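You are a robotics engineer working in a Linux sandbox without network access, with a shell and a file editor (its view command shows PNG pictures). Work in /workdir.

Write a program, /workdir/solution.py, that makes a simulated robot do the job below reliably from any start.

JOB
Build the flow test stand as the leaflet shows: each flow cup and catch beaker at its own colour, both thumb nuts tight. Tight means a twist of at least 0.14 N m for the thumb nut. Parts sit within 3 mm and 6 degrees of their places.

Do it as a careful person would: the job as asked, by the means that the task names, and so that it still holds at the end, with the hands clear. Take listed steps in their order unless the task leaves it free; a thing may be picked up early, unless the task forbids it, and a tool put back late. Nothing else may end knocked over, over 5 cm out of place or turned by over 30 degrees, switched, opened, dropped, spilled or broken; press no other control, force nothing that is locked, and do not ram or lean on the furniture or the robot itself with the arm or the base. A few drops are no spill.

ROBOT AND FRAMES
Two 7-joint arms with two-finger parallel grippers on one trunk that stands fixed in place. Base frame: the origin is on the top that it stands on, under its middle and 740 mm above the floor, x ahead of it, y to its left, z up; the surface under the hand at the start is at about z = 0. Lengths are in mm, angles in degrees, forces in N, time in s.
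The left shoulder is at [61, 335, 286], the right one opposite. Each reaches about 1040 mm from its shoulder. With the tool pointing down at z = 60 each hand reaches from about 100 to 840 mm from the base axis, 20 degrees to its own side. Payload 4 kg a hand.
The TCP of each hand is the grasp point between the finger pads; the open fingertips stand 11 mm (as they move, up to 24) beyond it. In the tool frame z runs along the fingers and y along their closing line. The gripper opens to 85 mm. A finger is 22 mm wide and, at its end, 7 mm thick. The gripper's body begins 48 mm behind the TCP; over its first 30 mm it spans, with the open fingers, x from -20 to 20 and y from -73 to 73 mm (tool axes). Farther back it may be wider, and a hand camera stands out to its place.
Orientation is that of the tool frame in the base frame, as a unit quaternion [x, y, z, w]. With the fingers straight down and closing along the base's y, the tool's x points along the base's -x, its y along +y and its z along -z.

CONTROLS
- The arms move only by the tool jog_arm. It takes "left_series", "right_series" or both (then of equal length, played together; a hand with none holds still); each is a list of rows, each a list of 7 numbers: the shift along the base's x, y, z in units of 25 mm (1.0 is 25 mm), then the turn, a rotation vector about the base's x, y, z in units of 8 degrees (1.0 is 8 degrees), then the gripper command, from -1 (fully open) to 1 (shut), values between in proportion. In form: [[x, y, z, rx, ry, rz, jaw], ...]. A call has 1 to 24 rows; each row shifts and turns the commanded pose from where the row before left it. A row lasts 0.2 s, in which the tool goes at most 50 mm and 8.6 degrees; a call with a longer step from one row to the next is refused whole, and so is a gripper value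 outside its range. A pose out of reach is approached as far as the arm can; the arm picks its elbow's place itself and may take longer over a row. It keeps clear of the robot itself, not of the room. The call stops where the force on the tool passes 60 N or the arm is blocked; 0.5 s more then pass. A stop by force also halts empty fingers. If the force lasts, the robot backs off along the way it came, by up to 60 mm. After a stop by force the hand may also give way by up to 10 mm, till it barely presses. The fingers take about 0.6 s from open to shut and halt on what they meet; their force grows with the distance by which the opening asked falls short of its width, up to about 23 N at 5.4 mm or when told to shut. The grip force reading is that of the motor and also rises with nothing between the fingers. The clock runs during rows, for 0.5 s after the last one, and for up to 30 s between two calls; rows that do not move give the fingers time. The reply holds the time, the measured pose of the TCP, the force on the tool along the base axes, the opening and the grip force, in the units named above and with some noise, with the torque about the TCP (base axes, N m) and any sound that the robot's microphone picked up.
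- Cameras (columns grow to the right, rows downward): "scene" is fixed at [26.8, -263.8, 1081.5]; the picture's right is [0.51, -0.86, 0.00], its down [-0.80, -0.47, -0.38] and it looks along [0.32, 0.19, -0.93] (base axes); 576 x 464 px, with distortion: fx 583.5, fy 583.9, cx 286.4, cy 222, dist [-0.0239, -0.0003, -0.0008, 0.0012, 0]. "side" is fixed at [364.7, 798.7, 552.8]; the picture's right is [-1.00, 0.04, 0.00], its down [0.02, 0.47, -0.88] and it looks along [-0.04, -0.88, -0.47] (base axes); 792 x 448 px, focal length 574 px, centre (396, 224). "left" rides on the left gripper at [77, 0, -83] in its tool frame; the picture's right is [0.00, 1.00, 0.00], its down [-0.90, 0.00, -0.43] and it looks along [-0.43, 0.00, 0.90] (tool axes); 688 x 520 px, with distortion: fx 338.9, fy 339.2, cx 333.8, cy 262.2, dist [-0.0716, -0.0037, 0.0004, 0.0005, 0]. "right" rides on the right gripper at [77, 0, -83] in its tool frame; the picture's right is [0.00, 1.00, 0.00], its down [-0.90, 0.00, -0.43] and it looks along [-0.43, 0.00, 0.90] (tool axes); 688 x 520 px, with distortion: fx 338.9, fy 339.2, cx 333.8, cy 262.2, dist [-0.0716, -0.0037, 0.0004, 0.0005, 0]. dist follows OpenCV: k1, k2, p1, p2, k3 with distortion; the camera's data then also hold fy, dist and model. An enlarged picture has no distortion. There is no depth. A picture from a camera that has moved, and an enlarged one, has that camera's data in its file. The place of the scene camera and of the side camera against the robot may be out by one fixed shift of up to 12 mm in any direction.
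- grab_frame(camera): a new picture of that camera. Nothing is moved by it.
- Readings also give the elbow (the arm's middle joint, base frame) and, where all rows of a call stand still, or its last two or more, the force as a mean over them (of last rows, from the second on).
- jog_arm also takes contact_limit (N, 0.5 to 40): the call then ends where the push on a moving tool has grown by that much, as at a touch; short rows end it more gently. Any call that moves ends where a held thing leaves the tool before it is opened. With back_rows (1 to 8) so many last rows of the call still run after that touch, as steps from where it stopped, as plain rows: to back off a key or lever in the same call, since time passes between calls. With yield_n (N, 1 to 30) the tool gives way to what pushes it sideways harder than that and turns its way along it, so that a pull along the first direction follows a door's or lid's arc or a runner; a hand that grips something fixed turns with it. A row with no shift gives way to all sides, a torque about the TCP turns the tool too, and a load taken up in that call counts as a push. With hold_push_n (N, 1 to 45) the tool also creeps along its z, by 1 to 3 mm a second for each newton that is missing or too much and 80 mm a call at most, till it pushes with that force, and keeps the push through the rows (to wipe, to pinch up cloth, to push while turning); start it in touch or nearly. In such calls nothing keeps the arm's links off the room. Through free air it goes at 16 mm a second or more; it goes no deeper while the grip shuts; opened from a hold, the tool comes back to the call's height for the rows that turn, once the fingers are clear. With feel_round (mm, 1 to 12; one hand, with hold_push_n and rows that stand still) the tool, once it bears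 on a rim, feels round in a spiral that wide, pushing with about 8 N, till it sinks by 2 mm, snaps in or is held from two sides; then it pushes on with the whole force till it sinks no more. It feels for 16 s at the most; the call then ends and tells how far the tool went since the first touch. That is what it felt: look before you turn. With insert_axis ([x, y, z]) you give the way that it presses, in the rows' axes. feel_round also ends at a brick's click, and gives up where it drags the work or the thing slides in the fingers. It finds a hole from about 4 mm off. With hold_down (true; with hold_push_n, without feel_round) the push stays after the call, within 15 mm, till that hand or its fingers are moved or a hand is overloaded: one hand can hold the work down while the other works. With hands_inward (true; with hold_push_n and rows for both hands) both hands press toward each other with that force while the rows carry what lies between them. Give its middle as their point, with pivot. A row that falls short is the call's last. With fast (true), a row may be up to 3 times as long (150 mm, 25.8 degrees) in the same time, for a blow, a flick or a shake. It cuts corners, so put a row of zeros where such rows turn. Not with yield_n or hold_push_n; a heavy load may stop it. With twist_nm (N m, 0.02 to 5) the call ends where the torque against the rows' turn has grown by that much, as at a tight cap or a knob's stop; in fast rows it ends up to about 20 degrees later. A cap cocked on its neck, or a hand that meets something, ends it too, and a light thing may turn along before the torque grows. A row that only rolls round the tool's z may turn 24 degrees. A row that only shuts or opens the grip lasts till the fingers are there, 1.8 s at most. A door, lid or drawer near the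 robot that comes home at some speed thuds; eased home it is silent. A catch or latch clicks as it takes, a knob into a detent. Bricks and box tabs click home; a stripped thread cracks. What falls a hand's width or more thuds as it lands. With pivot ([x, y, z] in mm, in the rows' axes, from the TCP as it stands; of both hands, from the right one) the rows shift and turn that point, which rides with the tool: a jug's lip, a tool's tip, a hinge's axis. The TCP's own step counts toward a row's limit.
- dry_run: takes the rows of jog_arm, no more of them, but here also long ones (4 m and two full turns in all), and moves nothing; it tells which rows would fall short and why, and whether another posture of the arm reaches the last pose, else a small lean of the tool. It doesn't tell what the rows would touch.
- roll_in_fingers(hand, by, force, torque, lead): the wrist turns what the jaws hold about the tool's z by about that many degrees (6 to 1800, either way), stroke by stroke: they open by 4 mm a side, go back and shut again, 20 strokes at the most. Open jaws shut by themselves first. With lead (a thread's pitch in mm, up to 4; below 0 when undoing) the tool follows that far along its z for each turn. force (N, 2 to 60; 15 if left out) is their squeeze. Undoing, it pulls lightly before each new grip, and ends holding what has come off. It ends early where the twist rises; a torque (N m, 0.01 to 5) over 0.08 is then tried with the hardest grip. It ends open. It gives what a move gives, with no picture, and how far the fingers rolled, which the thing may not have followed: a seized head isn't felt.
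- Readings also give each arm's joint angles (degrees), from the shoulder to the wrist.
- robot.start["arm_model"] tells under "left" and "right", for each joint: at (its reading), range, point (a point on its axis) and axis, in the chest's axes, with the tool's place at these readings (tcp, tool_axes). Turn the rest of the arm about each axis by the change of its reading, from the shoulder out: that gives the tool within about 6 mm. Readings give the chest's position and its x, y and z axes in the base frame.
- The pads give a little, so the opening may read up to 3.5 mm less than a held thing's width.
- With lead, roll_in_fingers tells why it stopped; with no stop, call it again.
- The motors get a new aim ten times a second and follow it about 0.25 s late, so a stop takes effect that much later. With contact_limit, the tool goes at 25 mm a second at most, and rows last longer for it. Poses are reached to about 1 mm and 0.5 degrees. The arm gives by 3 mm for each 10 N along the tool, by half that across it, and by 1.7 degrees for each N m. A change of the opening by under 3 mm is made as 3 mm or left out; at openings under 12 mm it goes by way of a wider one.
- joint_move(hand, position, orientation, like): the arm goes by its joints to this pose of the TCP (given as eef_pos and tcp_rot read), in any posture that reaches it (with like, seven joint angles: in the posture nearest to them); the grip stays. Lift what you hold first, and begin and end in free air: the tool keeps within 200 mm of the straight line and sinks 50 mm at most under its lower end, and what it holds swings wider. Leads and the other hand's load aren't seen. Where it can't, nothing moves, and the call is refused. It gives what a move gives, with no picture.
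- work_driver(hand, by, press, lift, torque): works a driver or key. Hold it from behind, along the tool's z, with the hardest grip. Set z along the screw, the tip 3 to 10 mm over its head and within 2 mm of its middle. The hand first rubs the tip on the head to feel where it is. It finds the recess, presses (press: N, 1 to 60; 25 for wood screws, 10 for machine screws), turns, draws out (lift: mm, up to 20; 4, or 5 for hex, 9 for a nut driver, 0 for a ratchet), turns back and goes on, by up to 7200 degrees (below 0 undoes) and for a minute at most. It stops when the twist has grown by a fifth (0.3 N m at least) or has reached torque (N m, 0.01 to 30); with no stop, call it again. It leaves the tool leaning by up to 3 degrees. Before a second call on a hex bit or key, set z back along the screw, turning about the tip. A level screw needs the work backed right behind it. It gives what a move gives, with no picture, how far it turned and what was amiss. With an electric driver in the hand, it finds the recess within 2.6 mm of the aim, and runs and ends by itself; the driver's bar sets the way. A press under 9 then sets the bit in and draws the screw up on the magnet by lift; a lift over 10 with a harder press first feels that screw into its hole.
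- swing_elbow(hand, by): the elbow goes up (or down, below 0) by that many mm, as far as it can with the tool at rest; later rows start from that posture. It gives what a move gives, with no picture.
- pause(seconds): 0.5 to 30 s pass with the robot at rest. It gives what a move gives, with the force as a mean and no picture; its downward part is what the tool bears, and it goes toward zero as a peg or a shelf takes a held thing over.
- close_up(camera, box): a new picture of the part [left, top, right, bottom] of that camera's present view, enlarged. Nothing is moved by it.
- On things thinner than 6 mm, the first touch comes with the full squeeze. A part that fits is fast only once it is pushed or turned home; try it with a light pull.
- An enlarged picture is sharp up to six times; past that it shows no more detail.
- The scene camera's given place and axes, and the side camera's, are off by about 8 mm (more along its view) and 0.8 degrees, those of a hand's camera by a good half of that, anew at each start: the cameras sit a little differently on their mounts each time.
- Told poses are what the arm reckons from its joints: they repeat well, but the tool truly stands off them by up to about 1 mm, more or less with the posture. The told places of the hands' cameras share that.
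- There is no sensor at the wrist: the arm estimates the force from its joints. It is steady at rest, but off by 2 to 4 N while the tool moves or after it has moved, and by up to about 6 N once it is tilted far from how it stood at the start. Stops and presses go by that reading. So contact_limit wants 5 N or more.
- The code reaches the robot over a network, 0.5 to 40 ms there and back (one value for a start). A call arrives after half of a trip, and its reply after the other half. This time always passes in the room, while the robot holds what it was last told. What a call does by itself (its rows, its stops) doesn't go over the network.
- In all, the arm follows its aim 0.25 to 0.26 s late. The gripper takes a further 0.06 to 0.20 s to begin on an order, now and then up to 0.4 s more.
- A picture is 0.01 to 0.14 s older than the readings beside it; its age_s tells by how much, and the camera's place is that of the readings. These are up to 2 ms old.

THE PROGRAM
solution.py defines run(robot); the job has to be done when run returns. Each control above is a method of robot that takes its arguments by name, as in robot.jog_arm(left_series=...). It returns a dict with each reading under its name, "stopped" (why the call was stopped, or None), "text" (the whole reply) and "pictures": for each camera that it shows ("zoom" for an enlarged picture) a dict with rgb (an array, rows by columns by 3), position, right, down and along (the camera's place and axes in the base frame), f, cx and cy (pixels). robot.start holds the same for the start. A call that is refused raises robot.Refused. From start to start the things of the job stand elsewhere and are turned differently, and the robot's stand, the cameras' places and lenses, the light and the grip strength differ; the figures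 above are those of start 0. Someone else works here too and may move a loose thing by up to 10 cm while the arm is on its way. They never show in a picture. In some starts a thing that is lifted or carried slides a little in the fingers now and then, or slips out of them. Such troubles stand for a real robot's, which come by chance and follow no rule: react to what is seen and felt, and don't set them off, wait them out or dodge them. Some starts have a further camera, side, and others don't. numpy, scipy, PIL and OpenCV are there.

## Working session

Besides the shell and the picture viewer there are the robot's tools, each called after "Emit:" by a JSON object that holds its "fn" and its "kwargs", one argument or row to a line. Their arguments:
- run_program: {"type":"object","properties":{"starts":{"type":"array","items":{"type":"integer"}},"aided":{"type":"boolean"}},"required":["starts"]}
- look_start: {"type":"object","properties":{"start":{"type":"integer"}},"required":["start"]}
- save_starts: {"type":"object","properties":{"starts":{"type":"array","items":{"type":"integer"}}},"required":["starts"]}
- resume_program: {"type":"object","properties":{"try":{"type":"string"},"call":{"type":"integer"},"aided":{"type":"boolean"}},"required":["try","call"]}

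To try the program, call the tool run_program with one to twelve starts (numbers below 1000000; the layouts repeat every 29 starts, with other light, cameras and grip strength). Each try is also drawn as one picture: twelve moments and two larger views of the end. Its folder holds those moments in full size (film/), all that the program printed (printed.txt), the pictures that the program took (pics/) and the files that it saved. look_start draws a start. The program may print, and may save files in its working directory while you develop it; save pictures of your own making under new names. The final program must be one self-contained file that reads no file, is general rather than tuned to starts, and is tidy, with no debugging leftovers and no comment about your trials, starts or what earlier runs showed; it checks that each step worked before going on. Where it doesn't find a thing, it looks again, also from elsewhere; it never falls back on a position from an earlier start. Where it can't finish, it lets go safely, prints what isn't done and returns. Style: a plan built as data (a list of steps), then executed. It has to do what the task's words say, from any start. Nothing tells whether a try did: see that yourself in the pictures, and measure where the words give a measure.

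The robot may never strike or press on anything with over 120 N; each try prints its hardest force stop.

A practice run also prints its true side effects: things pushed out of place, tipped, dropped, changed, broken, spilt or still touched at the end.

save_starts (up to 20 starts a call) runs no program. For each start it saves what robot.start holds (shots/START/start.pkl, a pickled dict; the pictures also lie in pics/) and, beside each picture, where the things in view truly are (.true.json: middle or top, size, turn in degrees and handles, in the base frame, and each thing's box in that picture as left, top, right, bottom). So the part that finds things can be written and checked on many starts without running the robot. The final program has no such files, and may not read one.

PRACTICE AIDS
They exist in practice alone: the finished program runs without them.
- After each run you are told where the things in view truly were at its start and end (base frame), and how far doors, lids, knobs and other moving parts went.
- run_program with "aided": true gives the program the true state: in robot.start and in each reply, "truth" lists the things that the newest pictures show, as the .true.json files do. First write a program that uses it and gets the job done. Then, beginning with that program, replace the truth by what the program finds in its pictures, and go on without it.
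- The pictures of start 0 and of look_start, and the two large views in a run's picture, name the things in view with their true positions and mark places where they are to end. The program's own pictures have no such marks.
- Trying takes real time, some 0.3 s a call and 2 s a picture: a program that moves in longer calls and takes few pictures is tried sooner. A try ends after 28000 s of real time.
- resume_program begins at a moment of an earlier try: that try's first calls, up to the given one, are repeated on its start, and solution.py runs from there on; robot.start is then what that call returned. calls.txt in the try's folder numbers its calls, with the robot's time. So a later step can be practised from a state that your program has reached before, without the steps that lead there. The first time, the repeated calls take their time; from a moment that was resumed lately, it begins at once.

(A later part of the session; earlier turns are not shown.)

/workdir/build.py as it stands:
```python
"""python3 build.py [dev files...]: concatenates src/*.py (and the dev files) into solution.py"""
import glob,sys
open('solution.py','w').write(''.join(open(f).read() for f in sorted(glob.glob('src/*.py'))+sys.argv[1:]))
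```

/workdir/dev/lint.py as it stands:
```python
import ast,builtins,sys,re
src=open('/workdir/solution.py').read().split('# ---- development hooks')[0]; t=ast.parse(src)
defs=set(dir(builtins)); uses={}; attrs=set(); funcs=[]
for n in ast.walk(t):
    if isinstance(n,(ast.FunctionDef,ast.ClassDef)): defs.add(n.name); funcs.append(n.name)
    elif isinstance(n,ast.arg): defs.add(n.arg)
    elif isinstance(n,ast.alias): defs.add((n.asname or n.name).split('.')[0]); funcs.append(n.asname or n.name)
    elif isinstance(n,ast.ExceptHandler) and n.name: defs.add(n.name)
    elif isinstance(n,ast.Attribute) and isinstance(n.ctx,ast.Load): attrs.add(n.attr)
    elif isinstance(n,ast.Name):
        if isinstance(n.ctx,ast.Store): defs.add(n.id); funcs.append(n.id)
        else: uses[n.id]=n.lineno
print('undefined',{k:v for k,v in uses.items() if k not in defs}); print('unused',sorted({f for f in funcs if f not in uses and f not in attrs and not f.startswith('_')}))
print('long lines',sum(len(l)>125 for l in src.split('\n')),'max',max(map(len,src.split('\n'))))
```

```bash
cd /workdir && ls && wc -l src/*.py && diff -r src src_029 && echo same
```

```text
build.py
dev
log.txt
m0.png
m1.png
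m2.png
mont.py
moves.txt
pics
runs
shots
solution.py
src
src_022
src_023
src_024
src_025
src_027
src_029
start0
tab.py
   288 src/a_geometry.py
   152 src/b_kit.py
   116 src/c_arm.py
   105 src/d_view.py
   125 src/e_fit.py
   322 src/f_find.py
   326 src/g_motion.py
   242 src/h_plan.py
   665 src/i_build.py
  2341 total
same
```

```bash
cd /workdir && cat src/i_*.py
```

```text
# ---------------------------------------------------------------------------------------------
# Finding out where things are
# ---------------------------------------------------------------------------------------------

FIRM, SLID = (0.15, 0.6, 0.1, 0.2, 0.1, 0.2), (4, 0.6, 4, 0.3, 6, 0.3)
PADS = 12 * Z


class Surveyor(Planner):
    """Keeps track of the stand and the parts by looking at them."""

    def survey(self):
        """Finds the stand, how the hands' cameras sit, and the parts."""
        pictures, cameras = self.robot.start["pictures"], ("left", "right", "scene")
        for _ in range(3):
            matches = [match_stand(View(pictures[camera])) for camera in cameras]
            score, stand = max(matches, key=lambda match: match[0] + 0.25 * (match is not matches[2] and match[0] > 0.55))
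            if score > 0.35:
                break
            pictures = {camera: self.robot.grab_frame(camera=camera)["pictures"][camera] for camera in cameras}
        else:
            raise Setback("the base of the stand is not to be seen")
        self.fixed = furniture(stand)
        self.haze = Thing(Shape(Box((-400, 400), (-600, 600), (0, 130))), stand)
        turned = {hand: self.calibration_views(hand) for hand in self.hands}
        views = self.look_over(self.table_spots(), 270, 100, 12)
        stands = [calibrate(hand, self.stand, turned[hand], [view for view in views if view.hand is hand])[0]
                  for hand in self.hands]
        self.fixed = furniture(displaced(stands[0], motion_between(*stands) / 2))
        self.find_on_table(views + sum(turned.values(), []))
        self.haze = None

    def calibration_views(self, hand):
        """Calibrates a hand's camera on the base, and returns the views that it took for that."""
        for place in ((-15, 0, 175), (-15, 40, 190), (-15, -40, 190), (-50, 0, 210)):
            tool = self.stand @ shift(place) @ turn(Z, [180]) @ DOWN
            (posture,), (discomfort,) = self.postures(hand, tool, self.obstacles(hand))
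            if np.isfinite(discomfort):
                views = [self.look_from(hand, np.append(posture[:6], roll)) for roll in (-120, 0, 120)]
                stand, support = calibrate(hand, self.stand, views)
                if support > 0.45:
                    self.fixed = furniture(stand)
                    return views
        raise Setback(f"the {hand.side} camera does not show the base clearly")

    def table_spots(self, middle=(0, 0), reach=1000):
        spots = grid(spread(-320, 320, 40), spread(-560, 560, 40), [20.0])
        spots = apply(self.stand, spots[(abs(spots[:, :2] - middle[:2]) < reach).all(1)])
        return spots[clearance([POLE, *(hand.arm.column for hand in self.hands)], spots) > 5]

    def look_over(self, spots, height, pitch, count, earlier=()):
        return [self.look_from(*vantage) for vantage in self.vantage_points(spots, height, pitch, count, earlier)]

    def missing(self):
        return [part for part in self.parts if part.pose is None]

    def known(self, but=()):
        return [thing for thing in self.scenery(but) if thing in self.parts]

    def find_in(self, views, middle=(0, 0), reach=1000):
        """Looks for the missing parts in a square of the table. The big ones go first, as they hide others."""
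        area = np.clip([np.subtract(middle[:2], reach), np.add(middle[:2], reach)], (-380, -596), (380, 596))
        for kinds in ({BRIDGE}, {PLATE}, {part.kind for part in self.parts} - {BRIDGE, PLATE}):
            missing = [part for part in self.missing() if part.kind in kinds]
            known = [thing for thing in self.scenery([self.haze]) if thing not in self.fixed.values()]
            if missing:
                find_parts(missing, views, self.stand, self.fixed, known, area)

    def find_on_table(self, views):
        self.find_in(views)
        for height in (230, 190):
            if self.missing():
                views += self.look_over(self.table_spots(), height, 80, 5, views)
                self.find_in(views)

    def search(self, part, seats):
        """Looks for a part around where it was last seen, then on the stand, then all over the table."""
        if part.last_seen is not None:
            middle, views = apply(inverse(self.stand), part.last_seen[None])[0], []
            for reach, height in ((130, 200), (220, 240)):
                if part.pose is None:
                    views += self.look_over(self.table_spots(middle, reach), height, 70, 4, views)
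                    self.find_in(views, middle, reach + 40)
        if part.pose is None:
            self.search_stand(part, seats)
        if part.pose is None:
            self.find_on_table(self.look_over(self.table_spots(), 270, 100, 12))
        part.last_seen = None

    def search_stand(self, part, seats):
        """Looks for a part that has dropped into one of the seats, or onto the base or the bridge."""
        kind, known, things = part.kind, self.known(), self.scenery()
        views = self.look_over(self.table_spots((0, 0), 170), 260, 70, 6)
        floors = [apply(self.stand, SLAB.top(5))]
        floors += [apply(twin(BRIDGE, bridge.pose, self.stand), bridge.shape.bounds.top(5) - sunk * Z)
                   for bridge in known if bridge.kind is BRIDGE for sunk in (0, 8)]
        best = 0.55
        for pose in chain(seats, *(islice(scan(kind, spots, views, known), 6) for spots in floors)):
            nearby = best_views(views, pose[:3, 3], 5, known)
            if len(nearby) > 1:
                result = best_look_alike(kind, sight(kind, pose, nearby, things), nearby, things)
                taken = any(overlap(Thing(kind.shape, result.pose), other) > 3 for other in known if other.kind is kind)
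                if result.support > best and not taken:
                    best, part.pose, part.views = result.support, settled(kind, result.pose, things), nearby

    def confirm(self, part, view):
        """Corrects the pose of a part that lies loose from a close view, and from earlier ones unless it has moved."""
        kind, things = part.kind, self.scenery([part])

        def fitted(pose, views):
            pose = best_look_alike(kind, sight(kind, pose, views, things), views, things).pose
            resting = Thing(kind.shape, settled(kind, pose, things))
            return fit(resting, [view], things, (3, 3, 0.1, 0.2, 0.2, 0.5), (2, 1.3, 0.8))

        part.views = [view, *part.views[:4]]
        result = fitted(part.pose, part.views)
        if result.edges < 20:
            return
        if result.support < 0.7:
            spots = apply(inverse(self.stand), part.position[None]) + grid(spread(-20, 20, 4), spread(-20, 20, 4), [0])
            spots[:, 2] = ground(spots)
            others = scan(kind, apply(self.stand, spots), [view], self.known([part]))
            alone = max((fitted(pose, [view]) for pose in [part.pose, *islice(others, 3)]), key=merit)
            if merit(alone) > merit(result) + 0.1:
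                result, part.views = alone, [view]
        if result.support < 0.45:
            part.forget()
            raise Setback(f"the {kind.name} is not where it was")
        part.pose = twin(kind, settled(kind, result.pose, things), part.pose)

    def is_gone(self, part, view):
        """Whether the view shows the place of a part well, and the part is not there."""
        result = fit(part, [view], self.scenery(), (2, 2, 0.3, 3, 3, 3), (3, 2, 1.3))
        return result.edges > 60 and result.support < 0.3

    def measure_hold(self, hand, views):
        """Finds how the load sits in the fingers. It counts as having slid only if that explains the views better."""
        part, tool = hand.load, views[0].told @ inverse(hand.told_camera)

        def fitted(hold, doubt):
            return fit(Thing(part.shape, tool @ hold), views, [hand.fingers(), *self.scenery()], doubt,
                       (3, 2, 1.3, 0.8, 0.6, 0.5), tool[:3, :3])

        def worth(result):
            return result.support - 0.02 * norm((inverse(tool) @ result.pose - hand.hold)[:3, 3])

        def best_slide(slides):
            starts = [shift((x, 0, z) + PADS) @ turn(Y, angle) @ shift(-PADS) @ hand.hold for x, z, angle in slides]
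            return max((fitted(start, SLID) for start in starts), key=worth)

        firm = fitted(hand.hold, FIRM)
        if firm.edges < 20:
            return
        slid = best_slide(product([0], [0], (0, -4, 4)))
        if max(firm.support, slid.support) < 0.65:
            slid = max(slid, best_slide(product((-7, 0, 7), (-4, 4, 12), (-15, -5, 5, 15))), key=worth)
        result = slid if slid.support > firm.support + (0.05 if len(views) == 1 else -0.02) else firm
        if result.support < 0.3:
            raise Setback(f"the {part.kind.name} cannot be made out in the fingers")
        hand.hold = inverse(tool) @ result.pose
        part.pose = hand.pose @ hand.hold

    def find_base(self, view):
        """Fits the base to a view. How that has it off its place is the error of the arm that took the view."""
        others = [thing for hand in self.hands for thing in (hand.load, hand.fingers()) if thing]
        doubt = np.array([0.3, 0.3, 0.2, 0.005, 0.005, 0.05])
        result = fit(self.fixed["base"], [view], self.scenery() + others, doubt, (3, 2, 1.3, 0.8, 0.6))
        return result if result.support > 0.45 and result.edges > 60 else Fit(self.stand, 0, 0, np.diag(doubt ** -2))

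    def look_together(self, hands):
        """A view from each hand, all moved so that they agree with the first on the base.

        Also returns how far the base is off its place there, and for each view how well it tells that.
        """
        views = [self.look(hand) for hand in hands]
        bases = [self.find_base(view) for view in views]
        for view, base in zip(views, bases):
            view.move(bases[0].pose @ inverse(base.pose))
        return views, bases[0].pose @ inverse(self.stand), [base.information for base in bases]

    def against_base(self, part, views, certainties):
        """Where a held part is against the base. Each view has its say as far as it shows both."""
        things = [*self.scenery(), *(hand.fingers() for hand in self.hands)]
        fits = [fit(part, [view], things, (0.5, 0.5, 0.2, 0.3, 0.3, 0.3), (2, 1.3, 0.8, 0.6, 0.5)) for view in views]
        weights = [np.linalg.inv(np.linalg.inv(result.information) + np.linalg.inv(certainty))
                   for result, certainty in zip(fits, certainties)]
        pulls = [weight @ motion_between(part.pose, result.pose) for weight, result in zip(weights, fits)]
        return displaced(part.pose, np.linalg.solve(sum(weights), sum(pulls)))

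    def locate(self, part, views, drift, doubt=(2, 2, 2, 3, 3, 3)):
        """Fits a part that is taken to sit in its place. The pose found is in the reckoning of the views."""
        others = [Thing(thing.shape, drift @ thing.pose) for thing in self.scenery([part])]
        others += [hand.load for hand in self.hands if hand.load]
        fits = (fit(Thing(part.shape, drift @ part.pose @ slump), views, others, doubt, (3, 2, 1.3, 0.8, 0.6))
                for slump in (frame(), *part.kind.slumps))
        upright = next(fits)
        return upright if upright.support > 0.65 else max([upright, *fits], key=merit)

    def sits_at(self, part, views, drift):
        """Whether the views show the part at the pose that it is taken to have; None if they do not show that place."""
        result = self.locate(part, views, drift)
        return result.support > 0.45 and is_near(part.kind, result.pose, drift @ part.pose) if result.edges > 20 else None

    def refit(self, part, views, drift):
        """How far a built-in part is off its place in the views, given how far the base is."""
        result = self.locate(part, views, drift, (1, 1, 0.4, 0.005, 0.005, 0.3 if part.kind.is_long else 0.005))
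        if result.support < 0.3 and result.edges > 60:
            raise Mishap(f"the {part.kind.name} is not to be seen in its place")
        return result.pose @ inverse(part.pose) if result.support > 0.5 and result.edges > 15 else drift


# ---------------------------------------------------------------------------------------------
# The work
# ---------------------------------------------------------------------------------------------

ATTEMPTS = 12
AIMS = [(0, 0), (0, 0), (0, -1), (0, 1), (1, 0), (-1, 0)]
WATCHED = (PLATE, BRIDGE, TIMER)
TOUCH = 9.0
TWIST, PITCH = 0.3, 1.0
MOST_LEAN = 5.0


class Builder(Surveyor):
    """Carries out the steps of a plan."""

    def __init__(self, robot, plan):
        super().__init__(robot)
        self.plan, self.done = plan, set()
        self.parts = [Part(step.kind, step.colour) for step in plan if step.action is Builder.put]
        self.built = {}

    def left_to_do(self):
        return [step for step in self.plan if step not in self.done]

    def loose(self):
        return [part for part in self.parts if part not in self.built.values()]

    def undo(self, place):
        """Counts the part at a place as loose again."""
        self.done -= {step for step in self.plan if step.place == place}
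        del self.built[place]

    def work(self):
        """Does the first step that is left, again and again, until none is left or one keeps failing."""
        setbacks = Counter()
        while self.left_to_do() and max(setbacks.values(), default=0) < ATTEMPTS:
            step = self.left_to_do()[0]
            setbacks[step] += not self.perform(step)

    def host(self, step):
        """The built-in part that carries the step's part."""
        hosts = [place for place, part in self.built.items() if part.kind is step.host]
        return self.built[min(hosts, key=lambda place: norm(np.subtract(place, step.place)))]

    def home(self, step):
        """Where the step's part belongs."""
        return self.stand @ shift(step.place)

    def seat(self, step):
        """Where the step's part is let go."""
        return shift(step.kind.short * Z) @ self.home(step)

    def perform(self, step):
        """Tries a step. Tells whether it worked."""
        try:
            step.action(self, step)
        except Setback as setback:
            print(f"{step.text}: {setback}")
            self.make_safe()
            if isinstance(setback, Mishap):
                with suppress(Setback):
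                    self.inspect(step)
            return False
        self.done.add(step)
        return True

    def put(self, step):
        """Fetches a part, by way of a free spot if it lies awkwardly, and lowers it into its seat.

        A nut on its stud or a plunger in its cup may be caught there, so it is left for the next step to finish.
        """
        for _ in range(5):
            suitable = self.suitable_parts(step)
            for part in suitable:
                if part.kind in (NUT, PLUNGER) and is_near(part.kind, part.pose, self.home(step), part.kind.short):
                    part.pose = self.home(step) @ shift(np.clip(part.position[2] - step.place[2], 0, part.kind.short) * Z)
< truncated lines 290-387 >
...ure, shift(pick.way[-1]) @ tool, 8))
        for offset in pick.way:
            if not self.jog(hand, shift(offset) @ start, step=5, contact_limit=20):
                raise Mishap(f"the {part.kind.name} is caught on something")
        return True

    def tool_for(self, hand, seat):
        """The tool's pose that has the load in a seat."""
        return twin(hand.load.kind, seat, hand.load.pose) @ inverse(hand.hold)

    def lower(self, hand, seat):
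        """Lowers the load until it bears. Returns how far above the seat that is."""
        self.jog(hand, shift((seat[2, 3] - hand.load.position[2] - 2) * Z) @ hand.pose, step=2, contact_limit=TOUCH)
        return hand.load.position[2] - seat[2, 3]

    def lift(self, hand, rise):
        """Raises the hand. Tells False if it, or its load, is caught on something."""
        return self.jog(hand, shift(rise * Z) @ hand.pose, step=5, contact_limit=15)

    def press(self, hand, slide=np.zeros(3), **options):
        """Pushes down lightly, while sliding sideways by so much."""
        rows = np.diff(spread(0, 1, 4 / (norm(slide) + 8)))[:, None] * np.append(slide, [0, 0, 0])
        self.rows(hand, [*rows, np.zeros(6), np.zeros(6)], hold_push_n=TOUCH, insert_axis=[0, 0, -1], **options)

    def let_go(self, hand, rise):
        """Opens the fingers a little, takes them straight up and opens them wide."""
        hand.load = None
        self.grip(hand, hand.width + 2 + SLACK)
        self.jog(hand, shift(rise * Z) @ hand.pose, step=10)
        hand.opening = min(hand.opening + 30, FULL_OPENING)
        self.rows(hand, [np.zeros(6)] * 3)

    def lay_down(self, hand, place):
        """Sets the load down on a free spot."""
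        part, seat = hand.load, place.tool @ hand.hold
        self.measure_hold(hand, [self.look_from(hand, place.posture, 0)])
        self.jog(hand, shift(10 * Z) @ self.tool_for(hand, seat))
        self.lower(hand, seat)
        self.let_go(hand, HEADROOM + 20)
        self.confirm(part, self.look(hand))

    def gauge(self, hands, step):
        """Looks at the first hand's load and at its seat. Returns the seat's pose in the reckoning of that arm."""
        part, (views, drift, certainties) = hands[0].load, self.look_together(hands)
        self.measure_hold(hands[0], views)
        if step.host:
            drift = self.refit(self.host(step), views, drift)
        if len(views) > 1:
            drift = part.pose @ inverse(self.against_base(part, views, certainties)) @ drift
        return drift @ self.seat(step)

    def line_up(self, hands, step, seat, aside):
        """Takes the load to just above its seat, looking again until it needs next to no correction."""
        hand, lift = hands[0], shift((*aside, step.kind.entry + HOVER))
        self.home_in(hand, lift @ self.tool_for(hand, seat))
        for _ in range(3):
            seat = self.gauge(hands, step)
            off = misfit(hand.load, lift @ seat)
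            self.home_in(hand, lift @ self.tool_for(hand, seat))
            if off < 3:
                break
        return seat

    def insert(self, hand, step, place):
        """Lowers the load into its seat and checks it there.

        The other hand watches from the side where the first cannot see the part well, or it has not gone in at once.
        """
        part, hands = hand.load, [hand]
        self.travel(hand, place.posture)
        seat = self.gauge(hands, step)
        for attempt, aside in enumerate(AIMS):
            if len(hands) == 1 and (part.kind in WATCHED or attempt):
                self.jog(hand, shift((step.kind.entry + HOVER + 5) * Z) @ self.tool_for(hand, seat))
                spots = apply(seat, part.shape.bounds.corners)
                if self.side_view(self.other(hand), np.vstack([spots, spots + step.kind.entry * Z]), hand.pose[:3, 1]):
                    hands.append(self.other(hand))
                    seat = self.gauge(hands, step)
            seat = self.line_up(hands, step, seat, aside)
            hover = hand.pose
            if self.lower(hand, seat) > 2:
                self.press(hand, **({} if part.kind.is_long else {"feel_round": min(2 + attempt, 4)}))
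            seat = self.gauge(hands, step)
            if misfit(part, seat) < part.kind.leeway:
                break
            if not self.lift(hand, hover[2, 3] + 5 - hand.pose[2, 3]):
                self.lower(hand, seat)
                break
        else:
            raise Mishap("the part does not go in")
        self.let_go(hand, part.kind.entry + HEADROOM)
        self.check(step, part, hands)

    def check(self, step, part, hands):
        """Counts a part as built in if the cameras show it in its seat, if need be at a second look from the side."""
        part.pose = twin(part.kind, self.seat(step) if part.kind is NUT else self.home(step), part.pose)
        views, drift, _ = self.look_together(hands)
        if not self.sits_at(part, views, drift):
            self.travel(self.other(hands[0]), PARKED)
            self.side_view(hands[0], apply(part.pose, part.shape.bounds.corners), self.stand[:3, 0])
            part.views, (views, drift, _) = views, self.look_together(hands[:1])
            if not self.sits_at(part, views, drift):
                self.confirm(part, views[0])
                raise Mishap("the part does not sit in its place")
        self.built[step.place] = part

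    def hover_over(self, part, depth, spare, closing=None):
        """Takes a hand over a built-in part, to grip its top so deep; if a direction is given, to close along it."""
        band = part.kind.bands[0]
        grip = shift((band.high - depth + fingertip(band.width)) * Z) @ DOWN
        stations, entries = self.places(part.kind, part.pose[None], grip, band.width + spare, self.scenery([part]))
        if closing is not None:
            stations = [each._replace(cost=each.cost + 100 * (1 - abs(each.tool[:3, 1] @ closing))) for each in stations]
        options = [(hand, self.best_station(hand, stations, entries, self.obstacles(hand, [part]), hand.posture))
                   for hand in self.hands]
        if not any(station for _, station in options):
            raise Setback(f"there is no room over the {part.kind.name}")
        hand, station = min((pair for pair in options if pair[1]), key=lambda pair: pair[1].cost + 2 * pair[0].is_at(PARKED))
        self.travel(hand, station.posture)
        self.grip(hand, station.opening)
        self.rows(hand, [np.zeros(6)] * 2)
        return hand, station

    def lean(self, plunger):
        """Which way a plunger leans, and by how many degrees. Each of two views tells best the share across it."""
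        weights, pulls = [], []
        for closing in self.stand[:3, :2].T:
            hand, _ = self.hover_over(plunger, 35, 35, closing)
            views, drift, _ = self.look_together([hand])
            if self.sits_at(plunger, views, drift):
                weights.append(np.outer(hand.pose[:3, 1], hand.pose[:3, 1]) + 0.1 * np.eye(3))
                pulls.append(weights[-1] @ np.degrees(self.locate(plunger, views, drift).pose[:3, 2] * [1, 1, 0]))
        if not weights:
            raise Mishap("the plunger is not in its cup")
        return np.linalg.solve(sum(weights), sum(pulls))

    def straighten(self, step):
        """Stands a plunger upright that leans in its cup, by pinching its knob along the lean."""
        plunger = self.built[step.place]
        for limit in np.linspace(MOST_LEAN / 2, MOST_LEAN, 6):
            lean = self.lean(plunger)
            if norm(lean) < limit:
                return
            hand, station = self.hover_over(plunger, 35, 35, unit(lean))
            views, drift, _ = self.look_together([hand])
            self.pinch(hand, self.refit(self.host(step), views, drift) @ station.tool, plunger.kind.bands[0].width)
        raise Setback("the plunger does not stay upright")

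    def pinch(self, hand, tool, width):
        """Shuts the fingers on a part and sets it down again. They rise as they close, so that it is free to swing."""
        self.home_in(hand, shift(40 * Z) @ tool)
        if not self.jog(hand, tool, step=5, contact_limit=7):
            raise Setback("the fingers met something on their way in")
        self.home_in(hand, tool)
        openings = np.arange(hand.opening - 4, width - 2, -4).tolist()
        self.rows(hand, [(0, 0, 2, 0, 0, 0)] * len(openings), openings)
        self.grip(hand, 0)
        self.lift(hand, 3)
        self.jog(hand, shift(-6 * Z) @ hand.pose, step=2, contact_limit=7)
        self.let_go(hand, HEADROOM)

    def tighten(self, step):
        """Runs a nut down its stud until the twist is there, and tries it once more. The turns tell how far down it is."""
        nut, bottom = self.built[step.place], self.home(step)[2, 3]
        hand, station = self.hover_over(nut, 7.5, 10)
        views, drift, _ = self.look_together([hand])
        found = self.locate(nut, views, drift, (1, 1, 0.2, 0.02, 0.02, 0.02))
        if found.support < 0.45:
            self.undo(step.place)
            nut.forget()
            raise Setback("the nut is not on its stud")
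        tool, tight = shift((found.pose - nut.pose)[:3, 3]) @ station.tool, 0
        self.home_in(hand, shift(15 * Z) @ tool)
        for _ in range(7):
            self.jog(hand, frame(hand.pose[:3, :3], tool[:3, 3]), step=5, contact_limit=7)
            reply = self.call("roll_in_fingers", hand=hand.side, by=1800, force=15, torque=TWIST, lead=PITCH)
            sunk = shift(-min(PITCH * reply["fingers rolled"] / 360, nut.position[2] - bottom) * Z)
            nut.pose, tool = sunk @ nut.pose, sunk @ tool
            tight = tight + 1 if "torque asked" in (reply["stopped"] or "") else 0
            self.grip(hand, station.opening)
            if tight == 2:
                break
        self.jog(hand, shift(HEADROOM * Z) @ hand.pose, step=10)
        if tight < 2 or nut.position[2] > bottom + 2.5:
            raise Setback("the nut does not come down tight")

    def inspect(self, step):
        """Looks at the built parts from several sides. One that is seen not to be in its place has to be put in again."""
        doubts = dict.fromkeys(self.built.values(), 0)
        for hand, heading in zip(self.hands * 2, (-35, 35, 10, -10)):
            if doubts:
                spots = np.vstack([apply(part.pose, part.shape.bounds.corners) for part in doubts])
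                self.travel(self.other(hand), PARKED)
                if self.side_view(hand, spots, (self.stand @ turn(Z, heading))[:3, 0]):
                    views, drift, _ = self.look_together([hand])
                    verdicts = {part: self.sits_at(part, views, drift) for part in doubts}
                    self.note_leaning([part for part, sits in verdicts.items() if sits], views, drift)
                    doubts = {part: doubts[part] + (sits is False) for part, sits in verdicts.items() if not sits}
        sound = [part for part in self.built.values() if doubts.get(part, 0) < 2]
        astray = {place: part for place, part in self.built.items()
                  if part not in sound and not any(rests_on(other, part) for other in sound)}
        for place in astray:
            self.undo(place)
        if astray:
            raise Setback("out of place: " + ", ".join(part.kind.name for part in astray.values()))

    def note_leaning(self, parts, views, drift):
        """Has those of the parts straightened once more that have toppled in their seats."""
        for step in self.plan:
            part = self.built.get(step.place)
            if step.action is Builder.straighten and part in parts:
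                if angle_between(self.locate(part, views, drift).pose[:3, 2], Z) > MOST_LEAN:
                    self.done.discard(step)

    def make_safe(self):
        """Takes the hands up into free air and sets down what they hold. What is caught is left where it is."""
        for hand in self.hands:
            with suppress(Setback):
                if hand.pose[2, 3] < 190 and not self.lift(hand, 40) and hand.load:
                    self.abandon(hand)
        for hand in self.hands:
            with suppress(Setback):
                if hand.load:
                    self.set_aside(hand)

    def set_aside(self, hand):
        """Sets the load down on a free spot or, failing that, where it came from or right below."""
        part = hand.load
        stations = (self.places(part.kind, stops, inverse(hand.hold), hand.width + 2, self.scenery())
                    for stops in self.stops(part, part.position))
        places = (self.best_station(hand, *options, self.obstacles(hand), hand.posture) for options in stations)
        for place in [*islice(filter(None, places), 2), hand.origin]:
            try:
                return self.lay_down(hand, place)
            except Setback:
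                if not hand.load:
                    raise
        self.abandon(hand)

    def abandon(self, hand):
        """Lowers the load until it bears on what is below, and lets it go there."""
        try:
            self.lower(hand, frame())
        finally:
            if hand.load:
                hand.lose()
                self.let_go(hand, HEADROOM)


Step = namedtuple("Step", "text action kind colour place host", defaults=[None] * 4)
SIDES = {"left": LEFT, "right": RIGHT}
PLAN = [
    Step("ruled plate into its slots", Builder.put, PLATE, "grey", (SLOT_X, -0.5, 58)),
    *(Step(f"{colour} beaker into its ring", Builder.put, BEAKER, colour, (0, y, 44)) for colour, y in STATIONS.items()),
    *(Step(f"{side} leg into its socket", Builder.put, LEG, "grey", (0, y, 80)) for side, y in SIDES.items()),
    Step("bridge onto the studs", Builder.put, BRIDGE, "grey", (0, 0, 119)),
    *(Step(f"{side} thumb nut {text}", action, NUT, "brass", (0, y, 130.5), LEG)
      for side, y in SIDES.items() for text, action in (("onto its stud", Builder.put), ("tight", Builder.tighten))),
    *(Step(f"{colour} cup into the bridge", Builder.put, CUP, colour, (0, y, 121), BRIDGE)
      for colour, y in STATIONS.items()),
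    *(Step(f"plunger {text} the {colour} cup", action, PLUNGER, "grey", (0, y, 146), CUP)
      for colour, y in STATIONS.items() for text, action in (("into", Builder.put), ("upright in", Builder.straighten))),
    Step("sand timer into the right front ring", Builder.put, TIMER, "red", (FRONT_RING_X, RIGHT, 60.5)),
    Step("level into the left front ring", Builder.put, LEVEL, "lime", (FRONT_RING_X, LEFT, 31)),
    Step("last look at the whole stand", Builder.inspect),
]


def run(robot):
    builder = Builder(robot, PLAN)
    try:
        builder.survey()
        builder.work()
        for hand in builder.hands:
            builder.travel(hand, PARKED)
    except Setback as setback:
        print(setback)
    left = builder.left_to_do()
    print("Not done: " + "; ".join(step.text for step in left) if left else "The stand is built.")
```

```bash
cd /workdir && sed -n 285,392p src/i_build.py
```

```text
        for _ in range(5):
            suitable = self.suitable_parts(step)
            for part in suitable:
                if part.kind in (NUT, PLUNGER) and is_near(part.kind, part.pose, self.home(step), part.kind.short):
                    part.pose = self.home(step) @ shift(np.clip(part.position[2] - step.place[2], 0, part.kind.short) * Z)
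                    self.built[step.place] = part
                    return
            part, carry, direct = self.choose(step, suitable)
            if not carry:
                self.drag(part)
                continue
            try:
                if self.reach_for(part, carry):
                    if direct:
                        return self.insert(carry.hand, step, carry.place)
                    self.lay_down(carry.hand, carry.place)
            except Setback:
                self.failures += [(carry.hand, carry.pick.tool), (carry.hand, carry.place.tool)]
                raise
        raise Setback("the part could not be brought within reach")

    def suitable_parts(self, step):
        """The loose parts that would do for a step. Lost parts are searched for first."""
        suitable = [part for part in self.loose() if (part.kind, part.colour) == (step.kind, step.colour)]
        for part in self.loose():
            if part.pose is None and (part.last_seen is not None or all(other.pose is None for other in suitable)):
                self.search(part, [self.seat(other) @ slump for other in self.left_to_do()
                                   if (other.action, other.kind) == (Builder.put, part.kind)
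                                   for slump in (frame(), *part.kind.slumps)])
        suitable = [part for part in suitable if part.pose is not None]
        if not suitable:
            raise Setback("the part is not to be found")
        return suitable

    def choose(self, step, suitable):
        """The loose part to move, the way to carry it if there is one, and whether that leads straight to the seat."""
        seat = self.seat(step)
        for self.least_gap in (LEAST_GAP, 0.5):
            carries = [(self.plan_carry(part, seat[None]), part) for part in suitable]
            if any(carry for carry, _ in carries):
                carry, part = min((pair for pair in carries if pair[0]), key=lambda pair: pair[0].cost)
                return part, carry, True
            for part in suitable:
                carry = self.plan_relay(part, seat)
                if carry:
                    return part, carry, False
            part, neighbours = suitable[0], self.neighbours(suitable[0], 90)
            if neighbours and self.hinders(neighbours, part, seat):
                for count, neighbour in enumerate(neighbours, 1):
                    carry = self.hinders(neighbours[:count], part, seat) and self.plan_removal(neighbour)
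                    if carry:
                        return neighbour, carry, False
        return suitable[self.random.integers(len(suitable))], None, False

    def drag(self, part):
        """Draws a part that leaves no room for a grip into the open. It has to be looked for anew in any case."""
        hand, station = self.plan_drag(part) or (None, None)
        if not station:
            part.forget()
            self.failures.clear()
            raise Setback("no grip on the part has room")
        self.confirm(part, self.look_from(hand, station.posture, 0))
        if clearance([part], apply(station.tool, (fingertip(0) + 4) * Z[None]))[0] < 0:
            part.forget()
            self.jog(hand, shift(10 * Z) @ station.tool)
            self.jog(hand, shift(-3 * Z) @ station.tool, step=2, contact_limit=TOUCH)
            self.press(hand, station.way[0])
            self.jog(hand, shift(2 * HEADROOM * Z) @ hand.pose, step=10)

    def neighbours(self, part, reach):
        """The other loose parts that are known to be within reach of a part, the nearest first."""
        skin = apply(part.pose, part.shape.skin(12))
        gaps = {other: clearance([other], skin, 0, reach).min() for other in self.loose() if other.pose is not None}
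        return sorted((other for other, gap in gaps.items() if gap < reach and other is not part), key=gaps.get)

    def reach_for(self, part, carry):
        """Picks the part up. Tells False if a close look calls for a new plan first."""
        hand, grip, pick, planned = carry.hand, carry.grip, carry.pick, part.pose
        view = self.look_from(hand, pick.posture, pick.opening)
        self.confirm(part, view)
        for other in self.neighbours(part, 110):
            if self.is_gone(other, view):
                other.forget()
                return False
        tool = part.pose @ inverse(planned) @ pick.tool
        change, entry = motion_between(pick.tool, tool), -grip.standoff * tool[:3, 2]
        cramped = np.isinf(self.tightness(tool[None], pick.opening, along([entry]), self.scenery([part]), 1.0)[0])
        if cramped or norm(change[:3]) > 10 or norm(change[3:]) > 12:
            return False
        self.home_in(hand, shift(entry * (1 - 20 / grip.standoff)) @ tool)
        if not self.jog(hand, tool, step=5, contact_limit=7) and norm((tool - hand.pose)[:3, 3]) > 2.5:
            part.forget()
            raise Mishap("the fingers met something on their way in")
        reached = hand.pose
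        self.grip(hand, 0)
        if not grip.width - min(5, grip.width / 2) < hand.width < grip.width + 2.5:
            self.grip(hand, pick.opening)
            part.forget()
            raise Setback(f"the fingers did not close on the {part.kind.name}")
        hand.load, part.views = part, ()
        hand.hold = shift(apply(inverse(reached), tool[None, :3, 3])[0] * [1, 0, 1]) @ inverse(tool) @ part.pose
        start = hand.pose
        hand.origin = pick._replace(tool=start, posture=hand.arm.follow(hand.posture, shift(pick.way[-1]) @ tool, 8))
        for offset in pick.way:
            if not self.jog(hand, shift(offset) @ start, step=5, contact_limit=20):
                raise Mishap(f"the {part.kind.name} is caught on something")
        return True
```

```bash
cd /workdir && python3 build.py && python3 dev/lint.py; wc solution.py; grep -n -i -E "open\(|pickle|debug|truth|start [0-9]|trial|earlier run" solution.py; grep -n "print(" solution.py; head -40 solution.py; free -m; nproc; df -h /workdir | tail -1
```

```text
undefined {}
unused ['run', 'total']
long lines 0 max 125
  2341  14827 125214 solution.py
1947:            print(f"{step.text}: {setback}")
2339:        print(setback)
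2341:    print("Not done: " + "; ".join(step.text for step in left) if left else "The stand is built.")
"""Builds the flow test stand from its loose parts.

Every part and fixture is modelled as a few boxes and turned solids. The same models serve to find
the parts in the pictures of the hand cameras and to keep the arms clear of everything. PLAN lists
the steps of the leaflet; run() works through it and checks each step before it begins the next.
Lengths are in mm and angles in degrees. A pose is a 4 x 4 matrix in the robot's base frame.
"""
from collections import Counter, namedtuple
from contextlib import suppress
from dataclasses import dataclass
from functools import lru_cache
from itertools import chain, islice, product

import cv2
import numpy as np
from scipy import ndimage
from scipy.optimize import least_squares
from scipy.sparse.csgraph import dijkstra
from scipy.spatial.transform import Rotation


# ---------------------------------------------------------------------------------------------
# Poses and solids
# ---------------------------------------------------------------------------------------------

X, Y, Z = np.eye(3)


def frame(rotation=np.eye(3), position=(0, 0, 0)):
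    """Poses from rotations and positions; both broadcast."""
    rotation, position = np.asarray(rotation, float), np.asarray(position, float)
    pose = np.zeros(np.broadcast_shapes(rotation.shape[:-2], position.shape[:-1]) + (4, 4))
    pose[..., :3, :3], pose[..., :3, 3], pose[..., 3, 3] = rotation, position, 1
    return pose


def shift(offset):
    return frame(position=offset)


               total        used        free      shared  buff/cache   available
Mem:            3984         337        3697          13         147        3647
Swap:              0           0           0
2
/dev/vda        252G  7.4G   74G  10% /
```

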